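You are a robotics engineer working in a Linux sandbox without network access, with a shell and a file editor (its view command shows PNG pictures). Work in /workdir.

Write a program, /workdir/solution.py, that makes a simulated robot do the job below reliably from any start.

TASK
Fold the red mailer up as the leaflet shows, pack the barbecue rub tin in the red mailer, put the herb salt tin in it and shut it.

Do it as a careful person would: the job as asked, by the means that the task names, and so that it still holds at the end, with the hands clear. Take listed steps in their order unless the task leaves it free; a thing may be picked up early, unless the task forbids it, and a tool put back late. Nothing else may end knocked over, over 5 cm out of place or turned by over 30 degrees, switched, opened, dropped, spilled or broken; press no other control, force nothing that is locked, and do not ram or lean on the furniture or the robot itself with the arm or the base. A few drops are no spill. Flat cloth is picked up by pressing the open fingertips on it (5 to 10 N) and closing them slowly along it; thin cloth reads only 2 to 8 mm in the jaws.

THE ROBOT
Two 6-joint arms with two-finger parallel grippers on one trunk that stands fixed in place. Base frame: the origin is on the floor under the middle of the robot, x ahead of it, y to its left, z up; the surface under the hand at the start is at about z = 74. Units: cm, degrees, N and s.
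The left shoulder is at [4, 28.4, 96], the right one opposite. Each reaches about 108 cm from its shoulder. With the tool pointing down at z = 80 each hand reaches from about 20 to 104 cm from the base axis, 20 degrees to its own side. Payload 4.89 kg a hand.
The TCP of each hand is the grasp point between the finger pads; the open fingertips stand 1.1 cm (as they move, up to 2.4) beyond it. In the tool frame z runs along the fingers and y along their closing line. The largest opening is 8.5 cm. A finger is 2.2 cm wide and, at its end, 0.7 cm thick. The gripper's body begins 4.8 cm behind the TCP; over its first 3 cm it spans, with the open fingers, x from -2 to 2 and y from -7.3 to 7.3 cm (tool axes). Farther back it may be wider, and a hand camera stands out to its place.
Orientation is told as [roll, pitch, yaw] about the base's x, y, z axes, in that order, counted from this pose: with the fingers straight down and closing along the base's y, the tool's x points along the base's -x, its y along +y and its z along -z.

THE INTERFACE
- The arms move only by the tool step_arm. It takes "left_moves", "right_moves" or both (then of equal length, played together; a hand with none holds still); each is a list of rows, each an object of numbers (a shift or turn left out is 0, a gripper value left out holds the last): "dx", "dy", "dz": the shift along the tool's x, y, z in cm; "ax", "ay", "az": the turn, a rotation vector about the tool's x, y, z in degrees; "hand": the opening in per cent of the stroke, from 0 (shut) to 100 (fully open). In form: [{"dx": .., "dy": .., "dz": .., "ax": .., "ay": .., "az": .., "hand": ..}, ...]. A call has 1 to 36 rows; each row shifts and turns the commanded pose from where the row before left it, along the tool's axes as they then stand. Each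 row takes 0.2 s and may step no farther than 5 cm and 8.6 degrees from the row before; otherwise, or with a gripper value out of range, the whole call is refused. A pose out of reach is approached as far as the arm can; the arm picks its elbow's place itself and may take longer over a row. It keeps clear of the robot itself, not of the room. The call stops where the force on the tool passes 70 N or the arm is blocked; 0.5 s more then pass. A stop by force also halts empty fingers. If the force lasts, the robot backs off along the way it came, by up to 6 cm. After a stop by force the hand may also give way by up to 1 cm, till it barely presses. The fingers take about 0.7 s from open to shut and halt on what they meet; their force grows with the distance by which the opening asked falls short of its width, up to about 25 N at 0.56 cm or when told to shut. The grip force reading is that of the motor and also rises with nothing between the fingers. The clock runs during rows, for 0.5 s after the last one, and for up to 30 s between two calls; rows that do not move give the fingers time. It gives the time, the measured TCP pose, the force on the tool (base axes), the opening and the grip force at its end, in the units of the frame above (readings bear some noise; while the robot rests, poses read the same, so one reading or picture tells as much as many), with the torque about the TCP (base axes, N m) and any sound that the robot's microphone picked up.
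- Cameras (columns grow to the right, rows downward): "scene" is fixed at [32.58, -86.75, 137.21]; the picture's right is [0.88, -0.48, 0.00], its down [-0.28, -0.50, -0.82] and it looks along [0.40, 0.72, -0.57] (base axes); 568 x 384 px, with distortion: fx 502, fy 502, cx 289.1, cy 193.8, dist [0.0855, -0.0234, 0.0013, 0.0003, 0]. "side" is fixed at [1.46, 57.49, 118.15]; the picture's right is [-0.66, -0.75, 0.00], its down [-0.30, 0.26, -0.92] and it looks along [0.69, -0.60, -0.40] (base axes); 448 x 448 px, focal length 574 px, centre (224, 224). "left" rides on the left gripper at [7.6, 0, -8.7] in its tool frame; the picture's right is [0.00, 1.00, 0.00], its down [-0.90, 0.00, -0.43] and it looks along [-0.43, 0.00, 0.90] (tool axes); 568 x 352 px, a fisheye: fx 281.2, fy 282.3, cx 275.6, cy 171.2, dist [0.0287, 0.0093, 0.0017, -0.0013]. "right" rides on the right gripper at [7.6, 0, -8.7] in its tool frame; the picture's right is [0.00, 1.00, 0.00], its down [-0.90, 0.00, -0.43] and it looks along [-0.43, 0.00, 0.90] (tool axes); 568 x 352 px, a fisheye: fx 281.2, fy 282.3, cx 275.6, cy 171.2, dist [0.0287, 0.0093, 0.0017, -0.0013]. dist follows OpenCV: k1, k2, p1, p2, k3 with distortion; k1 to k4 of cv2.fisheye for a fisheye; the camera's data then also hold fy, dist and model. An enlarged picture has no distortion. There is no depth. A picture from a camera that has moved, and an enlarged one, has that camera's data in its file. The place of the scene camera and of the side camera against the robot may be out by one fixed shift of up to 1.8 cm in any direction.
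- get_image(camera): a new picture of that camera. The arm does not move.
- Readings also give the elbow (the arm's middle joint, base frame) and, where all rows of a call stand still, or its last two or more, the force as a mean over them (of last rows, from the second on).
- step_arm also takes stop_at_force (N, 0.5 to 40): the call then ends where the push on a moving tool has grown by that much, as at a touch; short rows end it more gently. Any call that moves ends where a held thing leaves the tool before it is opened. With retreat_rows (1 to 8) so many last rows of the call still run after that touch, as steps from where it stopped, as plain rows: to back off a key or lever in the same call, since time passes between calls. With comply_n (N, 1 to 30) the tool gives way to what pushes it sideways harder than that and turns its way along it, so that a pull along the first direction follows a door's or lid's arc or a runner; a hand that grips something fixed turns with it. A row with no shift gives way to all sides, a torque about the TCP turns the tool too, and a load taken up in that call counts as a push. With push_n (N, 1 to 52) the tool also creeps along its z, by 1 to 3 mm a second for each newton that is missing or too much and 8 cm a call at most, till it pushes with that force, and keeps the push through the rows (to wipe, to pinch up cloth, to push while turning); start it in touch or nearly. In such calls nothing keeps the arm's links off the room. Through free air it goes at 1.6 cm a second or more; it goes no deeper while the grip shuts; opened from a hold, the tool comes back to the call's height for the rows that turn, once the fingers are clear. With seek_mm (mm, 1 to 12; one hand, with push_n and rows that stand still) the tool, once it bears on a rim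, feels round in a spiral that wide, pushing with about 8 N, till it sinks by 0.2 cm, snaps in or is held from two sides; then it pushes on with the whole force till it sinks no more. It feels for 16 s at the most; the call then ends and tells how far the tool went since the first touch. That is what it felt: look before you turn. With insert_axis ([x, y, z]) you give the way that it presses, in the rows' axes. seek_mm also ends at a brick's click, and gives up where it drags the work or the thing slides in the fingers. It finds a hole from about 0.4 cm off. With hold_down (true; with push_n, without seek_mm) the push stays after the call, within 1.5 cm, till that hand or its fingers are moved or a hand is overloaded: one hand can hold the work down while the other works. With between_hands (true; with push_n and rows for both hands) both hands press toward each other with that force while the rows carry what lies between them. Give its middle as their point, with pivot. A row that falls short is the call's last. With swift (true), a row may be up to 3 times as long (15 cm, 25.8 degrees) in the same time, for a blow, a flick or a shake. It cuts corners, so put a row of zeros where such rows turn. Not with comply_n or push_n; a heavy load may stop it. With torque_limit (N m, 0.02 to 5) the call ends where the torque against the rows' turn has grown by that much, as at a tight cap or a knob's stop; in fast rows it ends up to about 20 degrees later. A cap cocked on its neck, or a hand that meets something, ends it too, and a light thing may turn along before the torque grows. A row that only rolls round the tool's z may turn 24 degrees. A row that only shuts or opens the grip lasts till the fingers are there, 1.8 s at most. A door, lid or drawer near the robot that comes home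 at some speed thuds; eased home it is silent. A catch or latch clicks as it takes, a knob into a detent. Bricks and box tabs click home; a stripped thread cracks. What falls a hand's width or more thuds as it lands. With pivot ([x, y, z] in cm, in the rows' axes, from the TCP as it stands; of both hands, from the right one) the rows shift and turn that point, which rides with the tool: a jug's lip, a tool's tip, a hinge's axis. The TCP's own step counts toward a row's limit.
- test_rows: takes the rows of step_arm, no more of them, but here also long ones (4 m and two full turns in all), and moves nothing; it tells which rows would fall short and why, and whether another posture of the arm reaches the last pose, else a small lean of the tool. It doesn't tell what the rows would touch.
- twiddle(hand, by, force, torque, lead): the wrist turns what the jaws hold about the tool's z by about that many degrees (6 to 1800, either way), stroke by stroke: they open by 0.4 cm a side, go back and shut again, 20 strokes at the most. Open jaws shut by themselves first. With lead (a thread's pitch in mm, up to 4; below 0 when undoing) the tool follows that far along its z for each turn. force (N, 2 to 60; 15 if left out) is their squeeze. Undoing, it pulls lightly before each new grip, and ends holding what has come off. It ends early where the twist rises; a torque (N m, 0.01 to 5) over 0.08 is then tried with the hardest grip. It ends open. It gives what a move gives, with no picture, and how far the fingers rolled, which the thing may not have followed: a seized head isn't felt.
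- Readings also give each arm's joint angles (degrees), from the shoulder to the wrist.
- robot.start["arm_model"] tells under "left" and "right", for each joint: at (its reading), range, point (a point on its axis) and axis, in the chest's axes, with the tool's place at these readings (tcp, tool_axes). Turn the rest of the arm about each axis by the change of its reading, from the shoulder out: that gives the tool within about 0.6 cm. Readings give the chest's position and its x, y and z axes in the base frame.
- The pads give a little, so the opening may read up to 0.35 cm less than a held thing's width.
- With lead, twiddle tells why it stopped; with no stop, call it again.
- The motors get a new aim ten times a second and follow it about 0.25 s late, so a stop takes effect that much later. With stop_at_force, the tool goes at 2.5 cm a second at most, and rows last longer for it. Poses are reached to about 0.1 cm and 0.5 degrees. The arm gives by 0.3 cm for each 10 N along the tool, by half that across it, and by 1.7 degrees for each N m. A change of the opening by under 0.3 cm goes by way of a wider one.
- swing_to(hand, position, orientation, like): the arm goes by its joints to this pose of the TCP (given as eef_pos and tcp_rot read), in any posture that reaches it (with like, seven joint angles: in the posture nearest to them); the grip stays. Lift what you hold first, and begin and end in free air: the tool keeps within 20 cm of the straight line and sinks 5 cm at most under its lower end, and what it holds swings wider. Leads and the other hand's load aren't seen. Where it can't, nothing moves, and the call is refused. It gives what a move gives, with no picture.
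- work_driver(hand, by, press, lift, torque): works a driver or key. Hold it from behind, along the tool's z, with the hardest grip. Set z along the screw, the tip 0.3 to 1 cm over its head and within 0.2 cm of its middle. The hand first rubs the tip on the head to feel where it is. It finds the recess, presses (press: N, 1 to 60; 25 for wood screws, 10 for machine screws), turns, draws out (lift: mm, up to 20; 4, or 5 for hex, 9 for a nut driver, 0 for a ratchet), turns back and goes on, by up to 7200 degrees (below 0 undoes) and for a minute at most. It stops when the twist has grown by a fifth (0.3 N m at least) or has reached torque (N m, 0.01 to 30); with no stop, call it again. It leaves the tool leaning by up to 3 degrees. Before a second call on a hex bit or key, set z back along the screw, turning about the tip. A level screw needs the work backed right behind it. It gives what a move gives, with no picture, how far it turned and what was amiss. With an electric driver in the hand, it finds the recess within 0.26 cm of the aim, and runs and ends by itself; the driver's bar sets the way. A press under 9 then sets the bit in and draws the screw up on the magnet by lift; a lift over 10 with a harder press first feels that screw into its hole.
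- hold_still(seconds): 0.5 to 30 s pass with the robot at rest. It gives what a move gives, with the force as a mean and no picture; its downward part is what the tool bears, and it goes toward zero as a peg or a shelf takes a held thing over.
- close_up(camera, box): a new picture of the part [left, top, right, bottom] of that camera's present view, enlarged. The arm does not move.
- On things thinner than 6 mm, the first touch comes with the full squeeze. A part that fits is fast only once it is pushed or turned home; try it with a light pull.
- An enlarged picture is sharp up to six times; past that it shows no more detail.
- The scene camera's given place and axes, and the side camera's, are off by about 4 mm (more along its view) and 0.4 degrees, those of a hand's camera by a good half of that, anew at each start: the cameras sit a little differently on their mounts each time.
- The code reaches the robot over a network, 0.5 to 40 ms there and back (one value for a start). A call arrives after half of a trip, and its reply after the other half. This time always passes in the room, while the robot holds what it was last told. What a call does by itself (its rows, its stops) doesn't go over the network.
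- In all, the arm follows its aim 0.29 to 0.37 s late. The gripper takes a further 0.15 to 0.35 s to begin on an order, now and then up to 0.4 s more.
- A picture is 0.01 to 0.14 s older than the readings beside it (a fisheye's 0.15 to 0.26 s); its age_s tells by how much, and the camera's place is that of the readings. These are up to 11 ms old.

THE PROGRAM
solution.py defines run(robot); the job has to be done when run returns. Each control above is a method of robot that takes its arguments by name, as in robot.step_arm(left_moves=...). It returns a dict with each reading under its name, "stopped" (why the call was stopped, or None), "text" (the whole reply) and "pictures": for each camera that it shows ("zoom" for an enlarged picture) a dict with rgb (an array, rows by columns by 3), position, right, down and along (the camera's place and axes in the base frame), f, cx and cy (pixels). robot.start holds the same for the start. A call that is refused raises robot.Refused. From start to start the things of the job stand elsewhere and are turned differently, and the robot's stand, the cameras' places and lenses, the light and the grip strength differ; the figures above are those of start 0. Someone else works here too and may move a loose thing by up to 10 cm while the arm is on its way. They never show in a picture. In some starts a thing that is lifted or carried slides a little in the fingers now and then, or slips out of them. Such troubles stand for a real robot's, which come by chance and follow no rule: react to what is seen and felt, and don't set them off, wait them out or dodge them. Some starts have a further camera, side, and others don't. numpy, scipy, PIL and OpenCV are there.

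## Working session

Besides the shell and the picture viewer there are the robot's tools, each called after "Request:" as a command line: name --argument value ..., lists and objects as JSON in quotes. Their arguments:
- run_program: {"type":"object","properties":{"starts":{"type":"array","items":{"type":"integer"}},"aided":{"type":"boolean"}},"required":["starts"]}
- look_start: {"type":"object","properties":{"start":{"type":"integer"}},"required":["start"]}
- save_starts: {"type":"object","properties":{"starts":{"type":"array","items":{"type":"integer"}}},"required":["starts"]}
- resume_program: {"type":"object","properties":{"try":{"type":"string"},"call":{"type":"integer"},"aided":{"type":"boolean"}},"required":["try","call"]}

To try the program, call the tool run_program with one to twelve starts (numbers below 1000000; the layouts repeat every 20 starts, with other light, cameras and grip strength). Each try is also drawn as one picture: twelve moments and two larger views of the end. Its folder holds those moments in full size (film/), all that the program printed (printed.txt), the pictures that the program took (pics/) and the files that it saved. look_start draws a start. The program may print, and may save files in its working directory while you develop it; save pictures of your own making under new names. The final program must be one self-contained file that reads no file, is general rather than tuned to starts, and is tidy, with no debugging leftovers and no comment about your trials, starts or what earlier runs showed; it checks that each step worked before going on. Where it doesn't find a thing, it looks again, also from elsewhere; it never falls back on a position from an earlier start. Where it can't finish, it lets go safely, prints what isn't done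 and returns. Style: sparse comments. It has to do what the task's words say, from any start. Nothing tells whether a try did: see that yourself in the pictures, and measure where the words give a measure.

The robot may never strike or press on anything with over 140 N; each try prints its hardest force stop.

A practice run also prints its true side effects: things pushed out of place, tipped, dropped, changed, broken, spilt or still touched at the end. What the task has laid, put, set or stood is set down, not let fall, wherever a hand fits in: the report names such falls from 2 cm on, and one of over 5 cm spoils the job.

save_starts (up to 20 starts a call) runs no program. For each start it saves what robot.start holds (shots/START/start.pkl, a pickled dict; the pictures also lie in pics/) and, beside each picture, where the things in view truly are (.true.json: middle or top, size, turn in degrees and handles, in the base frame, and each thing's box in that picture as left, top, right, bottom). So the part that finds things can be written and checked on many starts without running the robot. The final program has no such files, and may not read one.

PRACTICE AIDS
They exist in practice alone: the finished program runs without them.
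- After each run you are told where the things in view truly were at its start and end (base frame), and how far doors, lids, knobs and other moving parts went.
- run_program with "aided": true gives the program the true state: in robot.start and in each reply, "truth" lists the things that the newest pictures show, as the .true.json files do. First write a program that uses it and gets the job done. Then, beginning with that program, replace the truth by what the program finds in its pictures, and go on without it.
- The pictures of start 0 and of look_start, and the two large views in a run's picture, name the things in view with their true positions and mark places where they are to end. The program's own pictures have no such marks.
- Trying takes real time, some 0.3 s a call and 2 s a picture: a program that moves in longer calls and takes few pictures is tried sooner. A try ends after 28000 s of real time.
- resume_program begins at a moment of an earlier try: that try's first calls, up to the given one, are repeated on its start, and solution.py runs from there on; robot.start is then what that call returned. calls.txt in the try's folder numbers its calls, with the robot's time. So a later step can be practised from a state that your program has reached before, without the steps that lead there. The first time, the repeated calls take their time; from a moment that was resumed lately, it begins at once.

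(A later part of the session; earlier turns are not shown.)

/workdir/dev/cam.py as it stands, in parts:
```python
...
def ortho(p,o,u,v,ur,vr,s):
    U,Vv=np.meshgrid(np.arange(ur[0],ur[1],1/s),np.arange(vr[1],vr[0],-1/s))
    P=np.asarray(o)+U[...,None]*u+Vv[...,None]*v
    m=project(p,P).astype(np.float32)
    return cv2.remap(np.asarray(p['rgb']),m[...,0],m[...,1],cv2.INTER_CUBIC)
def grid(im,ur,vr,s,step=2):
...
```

```bash
cd /workdir; ls; cat dev/lib0.py; cat dev/e4.py; cat dev/e5.py
```

```text
dev
pics
runs
shots
solution.py
start0
import numpy as np, cv2, pickle
from PIL import Image
from scipy.spatial.transform import Rotation as Rot
np.set_printoptions(precision=2,suppress=True,linewidth=150)
R0=np.diag([-1.,1.,-1.])
def rot(axis,deg):
    a=np.asarray(axis,float); return Rot.from_rotvec(a/np.linalg.norm(a)*np.radians(deg)).as_matrix()
X,Y,Z=np.eye(3)
def V(*a): return np.array(a,float)
def unit(v): v=np.asarray(v,float); return v/np.linalg.norm(v)
def frame(z,x):
    z=unit(z); x=unit(x-z*(x@z)); return np.column_stack([x,np.cross(z,x),z])
class Bot:
    def __init__(s,robot):
        s.r=robot; s.last=robot.start; s.T={}; s.n=0; s.note(robot.start); s.cmd={h:s.pose(h) for h in ('left','right')}
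    def note(s,r):
        if 'left_eef_pos' in r: s.last=r
        for t in r.get('truth') or []: s.T[t['name'].replace('red mailer ','')]=t
        return r
    def pose(s,h):
        return np.array(s.last[h+'_eef_pos'],float), Rot.from_euler('xyz',s.last[h+'_tcp_rot'],degrees=True).as_matrix()@R0
    def force(s,h): return np.array(s.last[h+'_wrist_force'],float)
    def shot(s,cam,name=None,box=None):
        r=s.note(s.r.close_up(camera=cam,box=box) if box else s.r.get_image(camera=cam))
        p=r['pictures']['zoom' if box else cam]
        if name:
            pickle.dump(p,open(name+'.pkl','wb')); Image.fromarray(np.asarray(p['rgb'])).save(name+'.png')
        return p
    def go(s,left=None,right=None,step=3.,turn=7.,**kw):
        W={h:w for h,w in (('left',left),('right',right)) if w is not None}
        W={h:(w if isinstance(w,list) else [w]) for h,w in W.items()}
        cur={h:s.cmd[h] for h in W}; rows={h:[] for h in W}
        for i in range(len(next(iter(W.values())))):
            n=1
            for h in W:
                p,R=W[h][i][:2]
                n=max(n,np.ceil(np.linalg.norm(p-cur[h][0])/step),np.ceil(np.degrees(Rot.from_matrix(cur[h][1].T@R).magnitude())/turn))
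            for h in W:
                p,R=W[h][i][:2]; p0,Ra=cur[h]; rv=Rot.from_matrix(Ra.T@R).as_rotvec()/n
                for k in range(int(n)):
                    d=Ra.T@(p-p0)/n; a=np.degrees(rv)
                    row=dict(zip(['dx','dy','dz','ax','ay','az'],map(float,np.r_[d,a])))
                    if len(W[h][i])>2: row['hand']=float(W[h][i][2])
                    rows[h].append(row); Ra=Ra@Rot.from_rotvec(rv).as_matrix()
                cur[h]=(p,R)
        N=len(next(iter(rows.values())))
        for i in range(0,N,36):
            r=s.note(s.r.step_arm(**{h+'_moves':rows[h][i:i+36] for h in W},**kw)); s.n+=1
            if r['stopped']: break
        for h in W:
            p,R=s.pose(h); F=s.force(h); Fz=R[:,2]*(F@R[:,2]); free=p-(.03*Fz+.015*(F-Fz) if np.linalg.norm(F)>2.5 else 0)
            far=np.linalg.norm(cur[h][0]-s.cmd[h][0])
            if r['stopped'] or 'push_n' in kw or 'comply_n' in kw or np.linalg.norm(cur[h][0]-free)>.5: s.cmd[h]=(free,R)
            else:
                g=min(.9,.25+far/15); Rc=cur[h][1]
                s.cmd[h]=(cur[h][0]+g*(free-cur[h][0]),Rc@Rot.from_rotvec(.3*Rot.from_matrix(Rc.T@R).as_rotvec()).as_matrix())
        return r
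    def show(s,tag='',hs=('left','right')):
        L=s.last
        print(tag,'t',L['t'],*[f"{h[0]} {s.pose(h)[0]} F{s.force(h).round(0)}" for h in hs],(L['stopped'] or '')[:50])
    def hold(s,h,n=20,d=-Z):
        R=s.pose(h)[1]
        s.note(s.r.step_arm(**{h+'_moves':[{}]*3},push_n=n,hold_down=True,insert_axis=list(map(float,R.T@d)))); s.cmd[h]=s.pose(h)
    def ang(s):
        return ' '.join(f"{''.join(w[0] for w in k.split())}{'g' if 'wing' in k else ''}={t['now']:.0f}" for k,t in sorted(s.T.items()) if 'now' in t and abs(t['now'])>0.4)
    def box(s):
        m=s.T['red mailer']; return np.array(m['centre'][:2]+[74.]),rot(Z,m['yaw'])
def tip(p,R,hand=0,L=2.4): return (p-R[:,2]*L,R,hand)
def run(robot):
    b=Bot(robot)
    c,M=b.box(); u,v=M[:,0],M[:,1]
    W=lambda *a:c+M@V(*a)
    RL=frame(-Z*np.cos(.6)-v*np.sin(.6),v)
    RR=frame(-Z,-v)
    b.go(left=[tip(W(0,2.5,15),RL),tip(W(0,2.5,1.5),RL)],right=[tip(W(2.5,-13.6,15),RR),tip(W(2.5,-13.6,1),RR)])
    b.go(left=tip(W(0,2.5,.4),RL),step=.3,stop_at_force=5); b.hold('left',30)
    R=RR; k=R@V(-1.1,0,2.4)
    P=lambda y,z:(W(2.5,y,z)-k,R,0)
    q=lambda:M.T@(b.pose('right')[0]+b.pose('right')[1]@V(-1.1,0,2.4)-c)
    for N in (10,12,15):
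        b.go(right=P(-12.5,.8)); b.go(right=P(-12.5,.05),step=.3)
        b.go(right=P(-11.2,.05),step=.1,stop_at_force=5)
        b.note(robot.step_arm(right_moves=[{}]*3,push_n=N,insert_axis=list(map(float,R.T@v)))); b.cmd['right']=b.pose('right')
        print(N,q(),(M.T@b.force('right')).round(0))
        y,z=q()[1:]; r=-y-5.66
        for a0,a1 in((0,20),(20,42)):
            y,z=q()[1:]; t0=np.radians(a0); tm=np.radians(a0+a1)/2
            b.go(right=[P(y+r*(np.cos(t0)-np.cos(t)),z+r*(np.sin(t)-np.sin(t0))) for t in np.radians(np.linspace(a0,a1,9)[1:])],push_n=N,insert_axis=list(map(float,R.T@M@V(0,np.cos(tm),-np.sin(tm)))))
            print('   ',b.ang(),q(),(M.T@b.force('right')).round(0),b.last['stopped'],b.last['t'])
        b.go(right=P(-13,q()[2]+.5)); print('  ->',b.ang(),b.T['red mailer'])
        if b.T['front wall']['now']>5: break
    else: return
    def P(th,r=4.5):
        t=np.radians(th); R=rot(u,np.clip(130-th,-0,40))@frame(-Z,-v)
        d=V(0,-np.cos(t),np.sin(t)); n=V(0,np.sin(t),np.cos(t))
        return (W(*(V(2.5,-5.66,.14)+d*r-n*.14))-R@V(-1.1,0,2.4),R,0)
    R=P(0)[1]
    b.go(right=[(W(2.5,-13,3)-R@V(-1.1,0,2.4),R),(W(2.5,-12.5,1.6)-R@V(-1.1,0,2.4),R),P(20)]); print(b.ang(),b.force('right'))
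    cur=20
    for th,wait in ((125,0),(125,0),(125,5),(125,15),(125,30),(125,60),(125,120)):
        b.go(right=[P(a) for a in np.linspace(cur,th,12)])
        a1=b.T['front wall']['now']
        while wait>0:
            b.note(robot.hold_still(seconds=min(wait,30))); wait-=30
        F=(M.T@b.force('right')).round(1)
        cur=b.T['front wall']['now']*.35
        b.go(right=[P(a) for a in np.linspace(th,cur,8)]); a2=b.T['front wall']['now']
        print(th,b.last['t'],a1,F,'->',a2,b.ang())
def run(robot):
    b=Bot(robot)
    c,M=b.box(); u,v=M[:,0],M[:,1]
    W=lambda *a:c+M@V(*a)
    RL=frame(-Z*np.cos(.5)-v*np.sin(.5),v)
    RR=frame(-Z,-v)
    b.go(left=[tip(W(3,1.5,15),RL),tip(W(3,1.5,1.5),RL)],right=[tip(W(3,-13.6,15),RR),tip(W(3,-13.6,1),RR)])
    b.go(left=tip(W(3,1.5,.4),RL),step=.3,stop_at_force=5); b.hold('left',30)
    for N,rows,mode,side in [(10,2,0,0),(10,6,0,0),(10,6,1,0),(7,2,0,0),(7,2,0,0),(10,2,0,0),(14,2,0,0),(10,6,0,0),(10,2,0,1),(10,6,0,1),(7,2,0,1),(10,2,0,1)]:
        R=RR if side==0 else rot(Z,90)@RR
        kk=V(-1.1,0,2.4) if side==0 else V(0,.7*np.sign(R[:,1]@v),2.4)
        k=R@kk
        P=lambda y,z:(W(3,y,z)-k,R,0)
        q=lambda:M.T@(b.pose('right')[0]+b.pose('right')[1]@kk-c)
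        b.go(right=P(-12.3,.5)); b.go(right=P(-12.3,.02),step=.3)
        ax=list(map(float,R.T@v))
        b.note(robot.step_arm(right_moves=[{}]*4,push_n=N,insert_axis=ax)); b.cmd['right']=b.pose('right')
        q0=q(); F0=(M.T@b.force('right')).round(0); t0=b.last['t']
        y,z=q0[1:]; r=6.3
        b.go(right=[P(y+r*(1-np.cos(t)),z+r*np.sin(t)) for t in np.radians(np.linspace(0,15,rows+1)[1:])],**(dict(push_n=N,insert_axis=ax) if mode else {}))
        a=b.T['front wall']['now']
        print(N,rows,mode,side,q0[1:],F0,'fw',a,q()[1:],'slip %.2f'%(q()[2]-6.3*np.sin(np.radians(a))),(M.T@b.force('right')).round(0),t0,b.T['red mailer']['centre'][:2])
        b.go(right=P(-12.5,1.5))
```

```bash
cd /workdir; cat dev/cam.py; cat dev/kin.py; ls runs; ls runs/* | head -80
```

```text
import numpy as np, cv2, pickle
def project(p,P):
    q=np.asarray(P,float)-np.asarray(p['position'])
    x,y,z=q@np.asarray(p['right']),q@np.asarray(p['down']),q@np.asarray(p['along'])
    m=p.get('model'); fy=p.get('fy',p['f'])
    if m=='fisheye':
        r=np.hypot(x,y)+1e-9; t=np.arctan2(r,z); k=p['dist']; t2=t*t
        d=t*(1+t2*(k[0]+t2*(k[1]+t2*(k[2]+t2*k[3]))))/r; a,b=x*d,y*d
    else:
        z=np.maximum(z,1e-3); a,b=x/z,y/z
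        if m=='radial':
            k1,k2,p1,p2,k3=p['dist']; r2=np.minimum(a*a+b*b,2); g=1+r2*(k1+r2*(k2+r2*k3))
            a,b=a*g+2*p1*a*b+p2*(r2+2*a*a),b*g+p1*(r2+2*b*b)+2*p2*a*b
    return np.stack([p['f']*a+p['cx'],fy*b+p['cy']],-1)
def ortho(p,o,u,v,ur,vr,s):
    U,Vv=np.meshgrid(np.arange(ur[0],ur[1],1/s),np.arange(vr[1],vr[0],-1/s))
    P=np.asarray(o)+U[...,None]*u+Vv[...,None]*v
    m=project(p,P).astype(np.float32)
    return cv2.remap(np.asarray(p['rgb']),m[...,0],m[...,1],cv2.INTER_CUBIC)
def grid(im,ur,vr,s,step=2):
    im=im.copy(); o=im.copy()
    for a in range(int(np.ceil(ur[0])),int(ur[1])+1):
        if a%step==0:
            x=int(round((a-ur[0])*s)); cv2.line(o,(x,0),(x,im.shape[0]),(0,255,255),1); cv2.putText(im,str(a),(x+2,12),0,.4,(0,0,255)); cv2.putText(o,str(a),(x+2,12),0,.4,(0,0,255))
    for a in range(int(np.ceil(vr[0])),int(vr[1])+1):
        if a%step==0:
            y=int(round((vr[1]-a)*s)); cv2.line(o,(0,y),(im.shape[1],y),(0,255,255),1); cv2.putText(im,str(a),(2,y-2),0,.4,(0,0,255)); cv2.putText(o,str(a),(2,y-2),0,.4,(0,0,255))
    return cv2.addWeighted(im,.75,o,.25,0)
import numpy as np, pickle
from scipy.spatial.transform import Rotation as Rot
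AM=pickle.load(open('/workdir/shots/0/start.pkl','rb'))['arm_model']
J=[0,1,3,4,5,6]
def fk(h,q):
    m=AM[h]; R=np.eye(3); t=np.array([0,0,96.]); pts=[];ax=[]
    for j,a in zip(J,q):
        p=np.array(m['point'][j]); w=np.array(m['axis'][j]); w=w/np.linalg.norm(w)
        pts.append(R@p+t); ax.append(R@w)
        Q=Rot.from_rotvec(w*np.radians(a-m['at'][j])).as_matrix()
        t=t+R@(p-Q@p); R=R@Q
    return R@np.array(m['tcp'])+t,R@np.array(m['tool_axes']).T,np.array(pts),np.array(ax)
def q0(h): return np.array([AM[h]['at'][j] for j in J])
def ik(h,p,R,q):
    q=q.copy()
    for i in range(40):
        P,Q,pts,ax=fk(h,q); e=np.r_[p-P,20*Rot.from_matrix(R@Q.T).as_rotvec()]
        if np.linalg.norm(e)<.02: break
        Jm=np.vstack([np.cross(ax,P-pts).T,20*ax.T]); d=np.linalg.solve(Jm.T@Jm+.5*np.eye(6),Jm.T@e)
        q+=np.degrees(d*min(1,.2/np.abs(d).max()))
    lim=np.array([AM[h]['range'][j] for j in J])
    return q,np.linalg.norm(e),min((q-lim[:,0]).min(),(lim[:,1]-q).min())
def track(h,p,R,q=None):
    q=q0(h) if q is None else q
    P,Q,_,_=fk(h,q); rv=Rot.from_matrix(R@Q.T).as_rotvec(); n=int(max(1,np.linalg.norm(p-P)/8,np.linalg.norm(rv)/.3))
    for k in range(1,n+1): q,e,m=ik(h,P+(p-P)*k/n,Rot.from_rotvec(rv*k/n).as_matrix()@Q,q)
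    return q,e,m
002_start12
003_start12
004_start16
005_start16
006_start16
007_start16
008_start16
009_start16
010_start16
011_start16
012_start16
013_start13
014_start13
runs/002_start12:
calls.txt
film
film.png
leaf.png
leaf1.png
leaf2.png
leaf3.png
leaf4.png
pics
printed.txt
solution.py

runs/003_start12:
calls.txt
film
film.png
g00.pkl
g00.png
g01.pkl
g01.png
g10.pkl
g10.png
g11.pkl
g11.png
g20.pkl
g20.png
g21.pkl
g21.png
gp00.pkl
gp01.pkl
gp10.pkl
gp11.pkl
gp20.pkl
gp21.pkl
pics
printed.txt
solution.py
top0.pkl
top0.png
top1.pkl
top1.png
top2.pkl
top2.png
top3.pkl
top3.png
topz0.pkl
topz0.png
topz1.pkl
topz1.png
topz2.pkl
topz2.png
topz3.pkl
topz3.png

runs/004_start16:
a.pkl
a.png
b.pkl
b.png
c.pkl
c.png
calls.txt
film
film.png
pics
printed.txt
solution.py

runs/005_start16:
a.pkl
a.png
b.pkl
b.png
c.pkl
c.png
calls.txt
film
film.png
pics
```

View /workdir/start0/pics/000_scene.png

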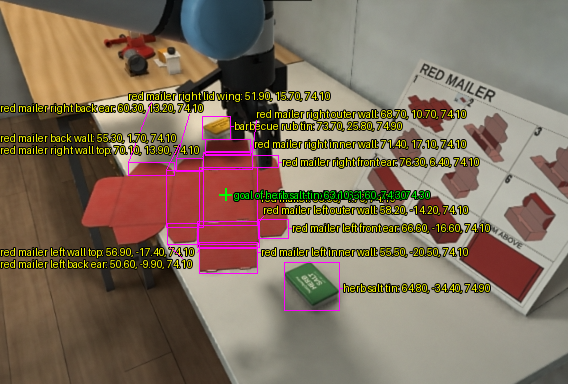

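View /workdir/runs/002_start12/leaf.png

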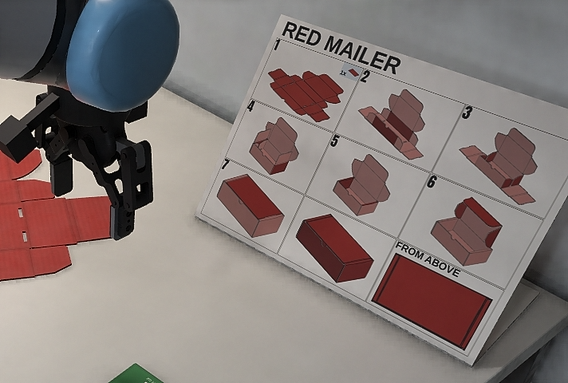

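```bash
cd /workdir; python3 - <<'E'
import json,glob,pickle
for n in range(20):
    s=pickle.load(open(f'shots/{n}/start.pkl','rb'))
    T={}
    for f in glob.glob(f'shots/{n}/pics/*.true.json'):
        d=json.load(open(f))
        for t in (d if isinstance(d,list) else d.get('things',d)):
            T[t['name']]=t
    if n==0:
        for k,t in T.items(): print(k,t)
    m=T['red mailer']
    print(n,list(s['pictures']),m['centre'],m['yaw'],[(k[:8],t['centre'][:2],t.get('yaw')) for k,t in T.items() if 'mailer' not in k])
E
```

```text
red mailer {'name': 'red mailer', 'centre': [63.5, -1.7, 74.1], 'size': [20.6, 11.3, 0.3], 'yaw': 67.0, 'tilt': 0, 'foot_top_z': [74.0, 74.3], 'box': [59, 7, 207, 152]}
barbecue rub tin {'name': 'barbecue rub tin', 'centre': [73.7, 25.8, 74.9], 'size': [8.4, 5.4, 1.9], 'yaw': 17.0, 'tilt': 0, 'foot_top_z': [74.0, 75.9], 'box': [295, 121, 347, 189]}
red mailer inside {'name': 'red mailer inside', 'top': [63.1, -1.6, 74.3], 'size': [16.2, 8.6], 'yaw': 67.0}
herb salt tin {'name': 'herb salt tin', 'centre': [64.8, -34.4, 74.9], 'size': [8.4, 5.4, 1.9], 'yaw': 94.0, 'tilt': 0, 'foot_top_z': [74.0, 75.9], 'box': [-35, 94, 6, 135]}
red mailer left inner wall {'name': 'red mailer left inner wall', 'centre': [55.5, -20.5, 74.1], 'handles': [[54.6, -22.7, 74.1]], 'moves': 'turns', 'axis': [-0.92, 0.39, 0.0], 'pivot': [56.7, -17.7, 74.1], 'now': 0.0, 'shut_open': [90.0, 0.0], 'box': [0, 5, 48, 95]}
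red mailer left wall top {'name': 'red mailer left wall top', 'centre': [56.9, -17.4, 74.1], 'moves': 'turns', 'axis': [-0.92, 0.39, 0.0], 'pivot': [57.0, -17.0, 74.1], 'now': 0.0, 'shut_open': [90.0, 0.0], 'box': [28, 20, 47, 90]}
red mailer right inner wall {'name': 'red mailer right inner wall', 'centre': [71.4, 17.1, 74.1], 'handles': [[72.3, 19.2, 74.1]], 'moves': 'turns', 'axis': [0.92, -0.39, 0.0], 'pivot': [70.2, 14.2, 74.1], 'now': 0.0, 'shut_open': [90.0, 0.0], 'box': [225, 92, 294, 176]}
red mailer left outer wall {'name': 'red mailer left outer wall', 'centre': [58.2, -14.2, 74.1], 'moves': 'turns', 'axis': [-0.92, 0.39, 0.0], 'pivot': [59.4, -11.2, 74.1], 'now': -0.0, 'shut_open': [90.0, 0.0], 'box': [29, 10, 79, 107]}
red mailer right wall top {'name': 'red mailer right wall top', 'centre': [70.1, 13.9, 74.1], 'moves': 'turns', 'axis': [0.92, -0.39, 0.0], 'pivot': [69.9, 13.6, 74.1], 'now': 0.0, 'shut_open': [90.0, 0.0], 'box': [220, 91, 251, 164]}
red mailer left front ear {'name': 'red mailer left front ear', 'centre': [66.6, -16.6, 74.1], 'handles': [[65.5, -18.3, 74.1]], 'moves': 'turns', 'axis': [-0.92, 0.39, 0.0], 'pivot': [67.8, -14.4, 74.1], 'now': -0.0, 'shut_open': [90.0, 0.0], 'box': [36, 92, 65, 139]}
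red mailer right outer wall {'name': 'red mailer right outer wall', 'centre': [68.7, 10.7, 74.1], 'moves': 'turns', 'axis': [0.92, -0.39, 0.0], 'pivot': [67.5, 7.8, 74.1], 'now': -0.0, 'shut_open': [90.0, 0.0], 'box': [178, 70, 249, 165]}
red mailer right back ear {'name': 'red mailer right back ear', 'centre': [60.3, 13.2, 74.1], 'handles': [[61.5, 14.8, 74.1]], 'moves': 'turns', 'axis': [0.92, -0.39, 0.0], 'pivot': [59.2, 10.9, 74.1], 'now': 0.0, 'shut_open': [90.0, 0.0], 'box': [199, 25, 251, 83]}
red mailer left back ear {'name': 'red mailer left back ear', 'centre': [50.6, -9.9, 74.1], 'handles': [[50.2, -11.8, 74.1]], 'moves': 'turns', 'axis': [-0.92, 0.39, 0.0], 'pivot': [51.4, -7.5, 74.1], 'now': 0.0, 'shut_open': [90.0, 0.0], 'box': [47, -20, 89, 35]}
red mailer right lid wing {'name': 'red mailer right lid wing', 'centre': [51.9, 15.7, 74.1], 'handles': [[51.7, 18.2, 74.1]], 'moves': 'turns', 'axis': [0.92, -0.39, 0.0], 'pivot': [51.1, 13.5, 74.1], 'now': 0.0, 'shut_open': [90.0, 0.0], 'box': [212, -53, 278, 22]}
red mailer right front ear {'name': 'red mailer right front ear', 'centre': [76.3, 6.4, 74.1], 'handles': [[76.7, 8.4, 74.1]], 'moves': 'turns', 'axis': [0.92, -0.39, 0.0], 'pivot': [75.5, 4.0, 74.1], 'now': -0.0, 'shut_open': [90.0, 0.0], 'box': [167, 149, 209, 189]}
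red mailer back wall {'name': 'red mailer back wall', 'centre': [55.3, 1.7, 74.1], 'moves': 'turns', 'axis': [0.39, 0.92, 0.0], 'pivot': [58.3, 0.5, 74.1], 'now': -0.0, 'shut_open': [90.0, 0.0], 'box': [67, -38, 223, 85]}
0 ['scene', 'right', 'left', 'side'] [63.5, -1.7, 74.1] 67.0 [('barbecue', [73.7, 25.8], 17.0), ('herb sal', [64.8, -34.4], 94.0)]
1 ['scene', 'right', 'left', 'side'] [69.5, -5.7, 74.1] -174.0 [('barbecue', [65.1, 28.7], -156.0), ('herb sal', [78.8, -40.3], 120.0)]
2 ['scene', 'right', 'left', 'side'] [51.5, 11.4, 74.1] -160.0 [('barbecue', [57.7, 32.1], -6.0), ('herb sal', [57.9, -33.4], 23.0), ('pusher', [60.5, 65.0], -96.0)]
3 ['scene', 'right', 'left', 'side'] [55.0, -6.8, 74.1] -157.0 [('barbecue', [75.6, 20.0], 163.0), ('herb sal', [69.7, -36.8], 42.0)]
4 ['scene', 'right', 'left', 'side'] [72.6, -1.7, 74.1] -47.0 [('barbecue', [68.1, 34.1], -90.0), ('herb sal', [72.5, -29.4], -92.0)]
5 ['scene', 'right', 'left', 'side'] [71.4, 11.7, 74.1] 177.0 [('barbecue', [66.3, 34.4], -145.0), ('herb sal', [78.6, -31.4], -69.0)]
6 ['scene', 'right', 'left', 'side'] [76.0, -17.8, 74.1] 38.0 [('barbecue', [67.6, 15.7], 169.0), ('herb sal', [60.1, -42.5], -59.0)]
7 ['scene', 'right', 'left', 'side'] [61.4, 7.2, 74.1] 123.0 [('barbecue', [87.4, 32.1], 69.0), ('herb sal', [66.9, -26.7], -6.0)]
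8 ['scene', 'right', 'left', 'side'] [61.3, 6.5, 74.1] -104.0 [('barbecue', [77.1, 29.3], -129.0), ('herb sal', [83.6, -24.1], 41.0)]
9 ['scene', 'right', 'left', 'side'] [60.4, -10.9, 74.1] -93.0 [('barbecue', [74.8, 23.6], 151.0), ('herb sal', [79.5, -33.0], -151.0)]
10 ['scene', 'right', 'left', 'side'] [58.4, -8.5, 74.1] -122.0 [('barbecue', [65.7, 18.8], 114.0), ('herb sal', [60.6, -45.6], 155.0)]
11 ['scene', 'right', 'left', 'side'] [65.9, 5.4, 74.1] 129.0 [('barbecue', [78.7, 39.1], -121.0), ('herb sal', [65.9, -23.6], -55.0)]
12 ['scene', 'right', 'left', 'side'] [64.1, 4.4, 74.1] -28.0 [('barbecue', [55.7, 38.9], -158.0), ('herb sal', [64.3, -36.7], 97.0)]
13 ['scene', 'right', 'left', 'side'] [62.6, -5.7, 74.1] -28.0 [('barbecue', [62.9, 39.2], -59.0), ('herb sal', [64.2, -31.6], 95.0)]
14 ['scene', 'right', 'left', 'side'] [58.7, 15.0, 74.1] -155.0 [('barbecue', [59.3, 34.0], -34.0), ('herb sal', [64.5, -27.6], -111.0)]
15 ['scene', 'right', 'left', 'side'] [57.6, 13.2, 74.1] -52.0 [('barbecue', [72.4, 50.3], 1.0), ('herb sal', [66.0, -36.6], -179.0)]
16 ['scene', 'right', 'left', 'side'] [61.2, -2.6, 74.1] -12.0 [('barbecue', [54.3, 35.2], -110.0), ('herb sal', [48.7, -37.8], -135.0)]
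17 ['scene', 'right', 'left', 'side'] [55.4, -6.6, 74.1] -77.0 [('barbecue', [55.9, 35.2], 57.0), ('herb sal', [46.2, -33.2], -5.0)]
18 ['scene', 'right', 'left', 'side'] [62.6, 5.1, 74.1] 158.0 [('barbecue', [60.4, 24.0], 8.0), ('herb sal', [49.2, -45.3], 98.0)]
19 ['scene', 'right', 'left', 'side'] [76.3, -1.4, 74.1] 168.0 [('barbecue', [80.9, 21.3], 43.0), ('herb sal', [69.8, -41.1], 72.0)]
```

```bash
cd /workdir; cat > dev/o1.py <<'E'
import sys; sys.path.insert(0,'dev')
from cam import *
from PIL import Image
c=np.array([64.1,4.4,74.28]); a=np.radians(-28); u=np.array([np.cos(a),np.sin(a),0]); v=np.array([-np.sin(a),np.cos(a),0])
ims=[]
for i in range(4):
    p=pickle.load(open(f'runs/003_start12/topz{i}.pkl','rb'))
    print(i,p['position'],p['along'],p['f'],p.get('model'))
    ims.append(grid(ortho(p,c,u,v,(-26,26),(-14,31),14),(-26,26),(-14,31),14))
Image.fromarray(np.vstack([np.hstack(ims[:2]),np.hstack(ims[2:])])).save('pics/o1.png')
E
python3 dev/o1.py
```

```text
0 [ 64.13   4.33 101.19] [-4.e-04 -9.e-04 -1.e+00] 468.2 None
1 [ 65.37   6.96 101.11] [ 0.0024  0.001  -1.    ] 468.2 None
2 [ 68.5    3.73 100.99] [ 0.0082  0.009  -0.9999] 468.2 None
3 [ 52.6   10.62 101.17] [-0.     -0.0041 -1.    ] 468.2 None
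```

View /workdir/pics/o1.png

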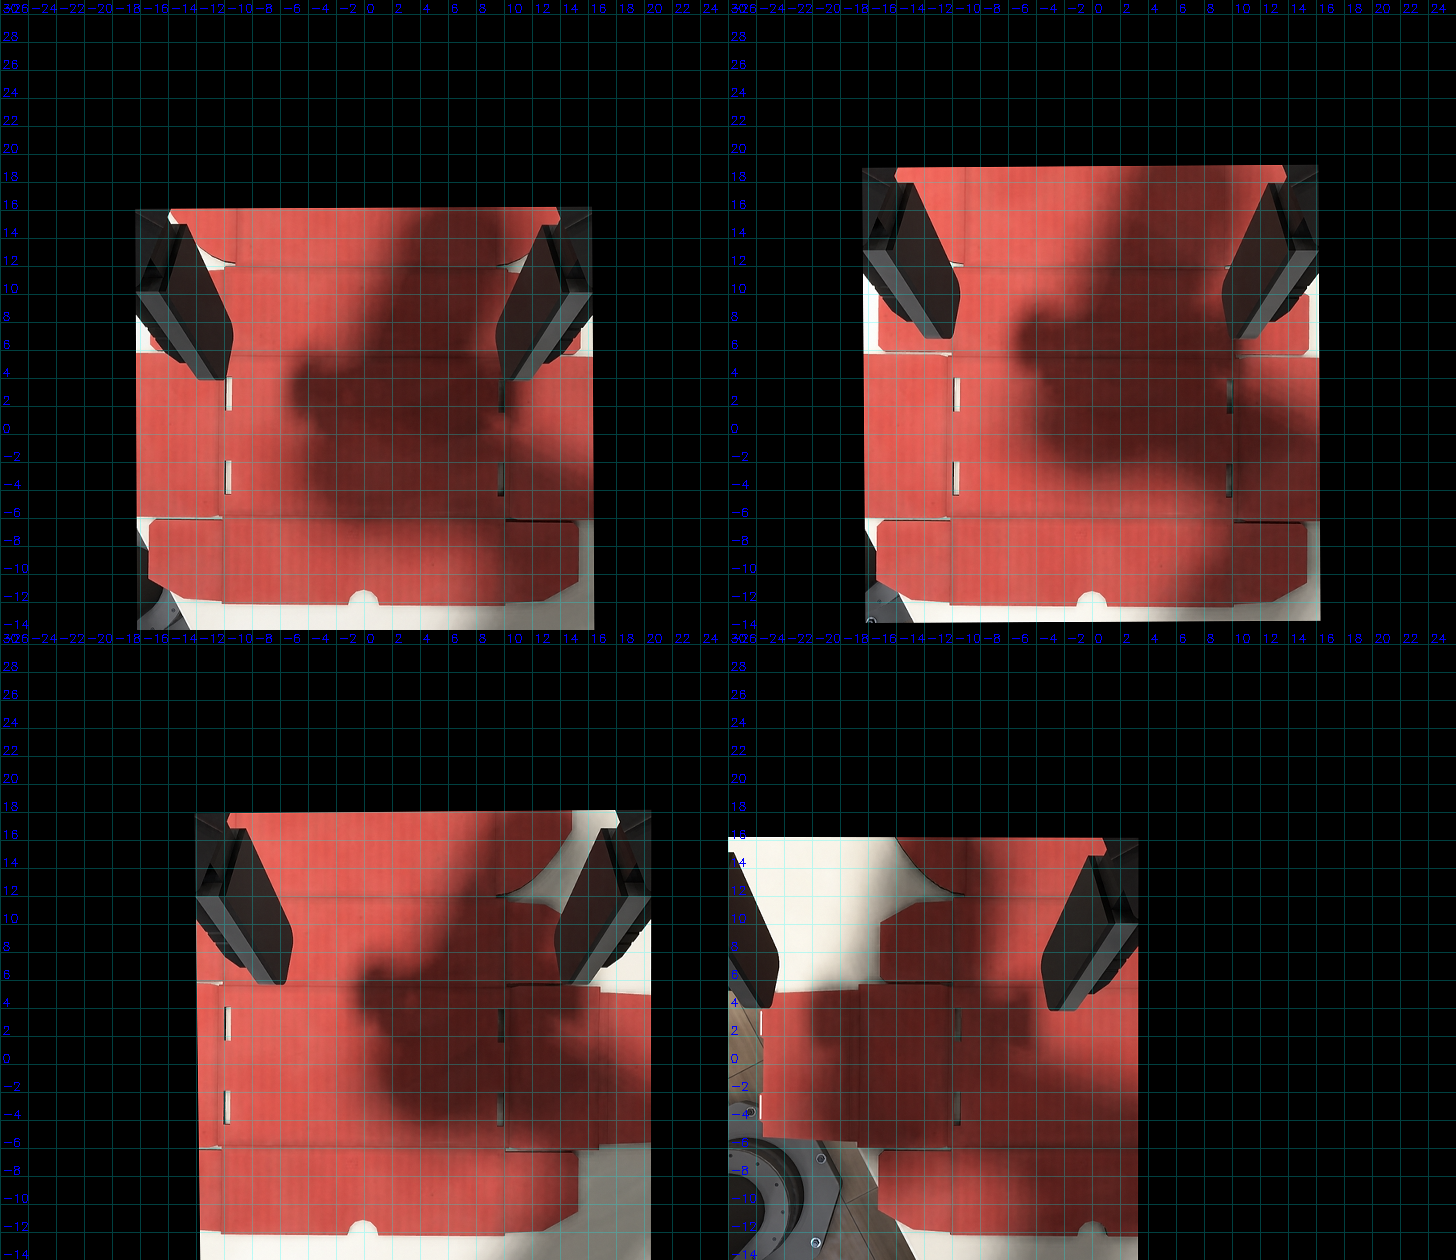

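```bash
cd /workdir; cat > dev/o2.py <<'E'
import sys; sys.path.insert(0,'dev')
from cam import *
from PIL import Image
ims=[]
for n in range(20):
    s=pickle.load(open(f'shots/{n}/start.pkl','rb'))
    p=s['pictures']['scene']
    im=grid(ortho(p,np.array([0,0,74.]),np.array([0,-1.,0]),np.array([1.,0,0]),(-70,70),(10,110),2.6),(-70,70),(10,110),2.6,10)
    cv2.putText(im,str(n),(300,250),0,1,(255,255,0),2)
    ims.append(im)
Image.fromarray(np.vstack([np.hstack(ims[i:i+4]) for i in range(0,20,4)])).save('pics/o2.png')
E
python3 dev/o2.py
```

```text
(no output)
```

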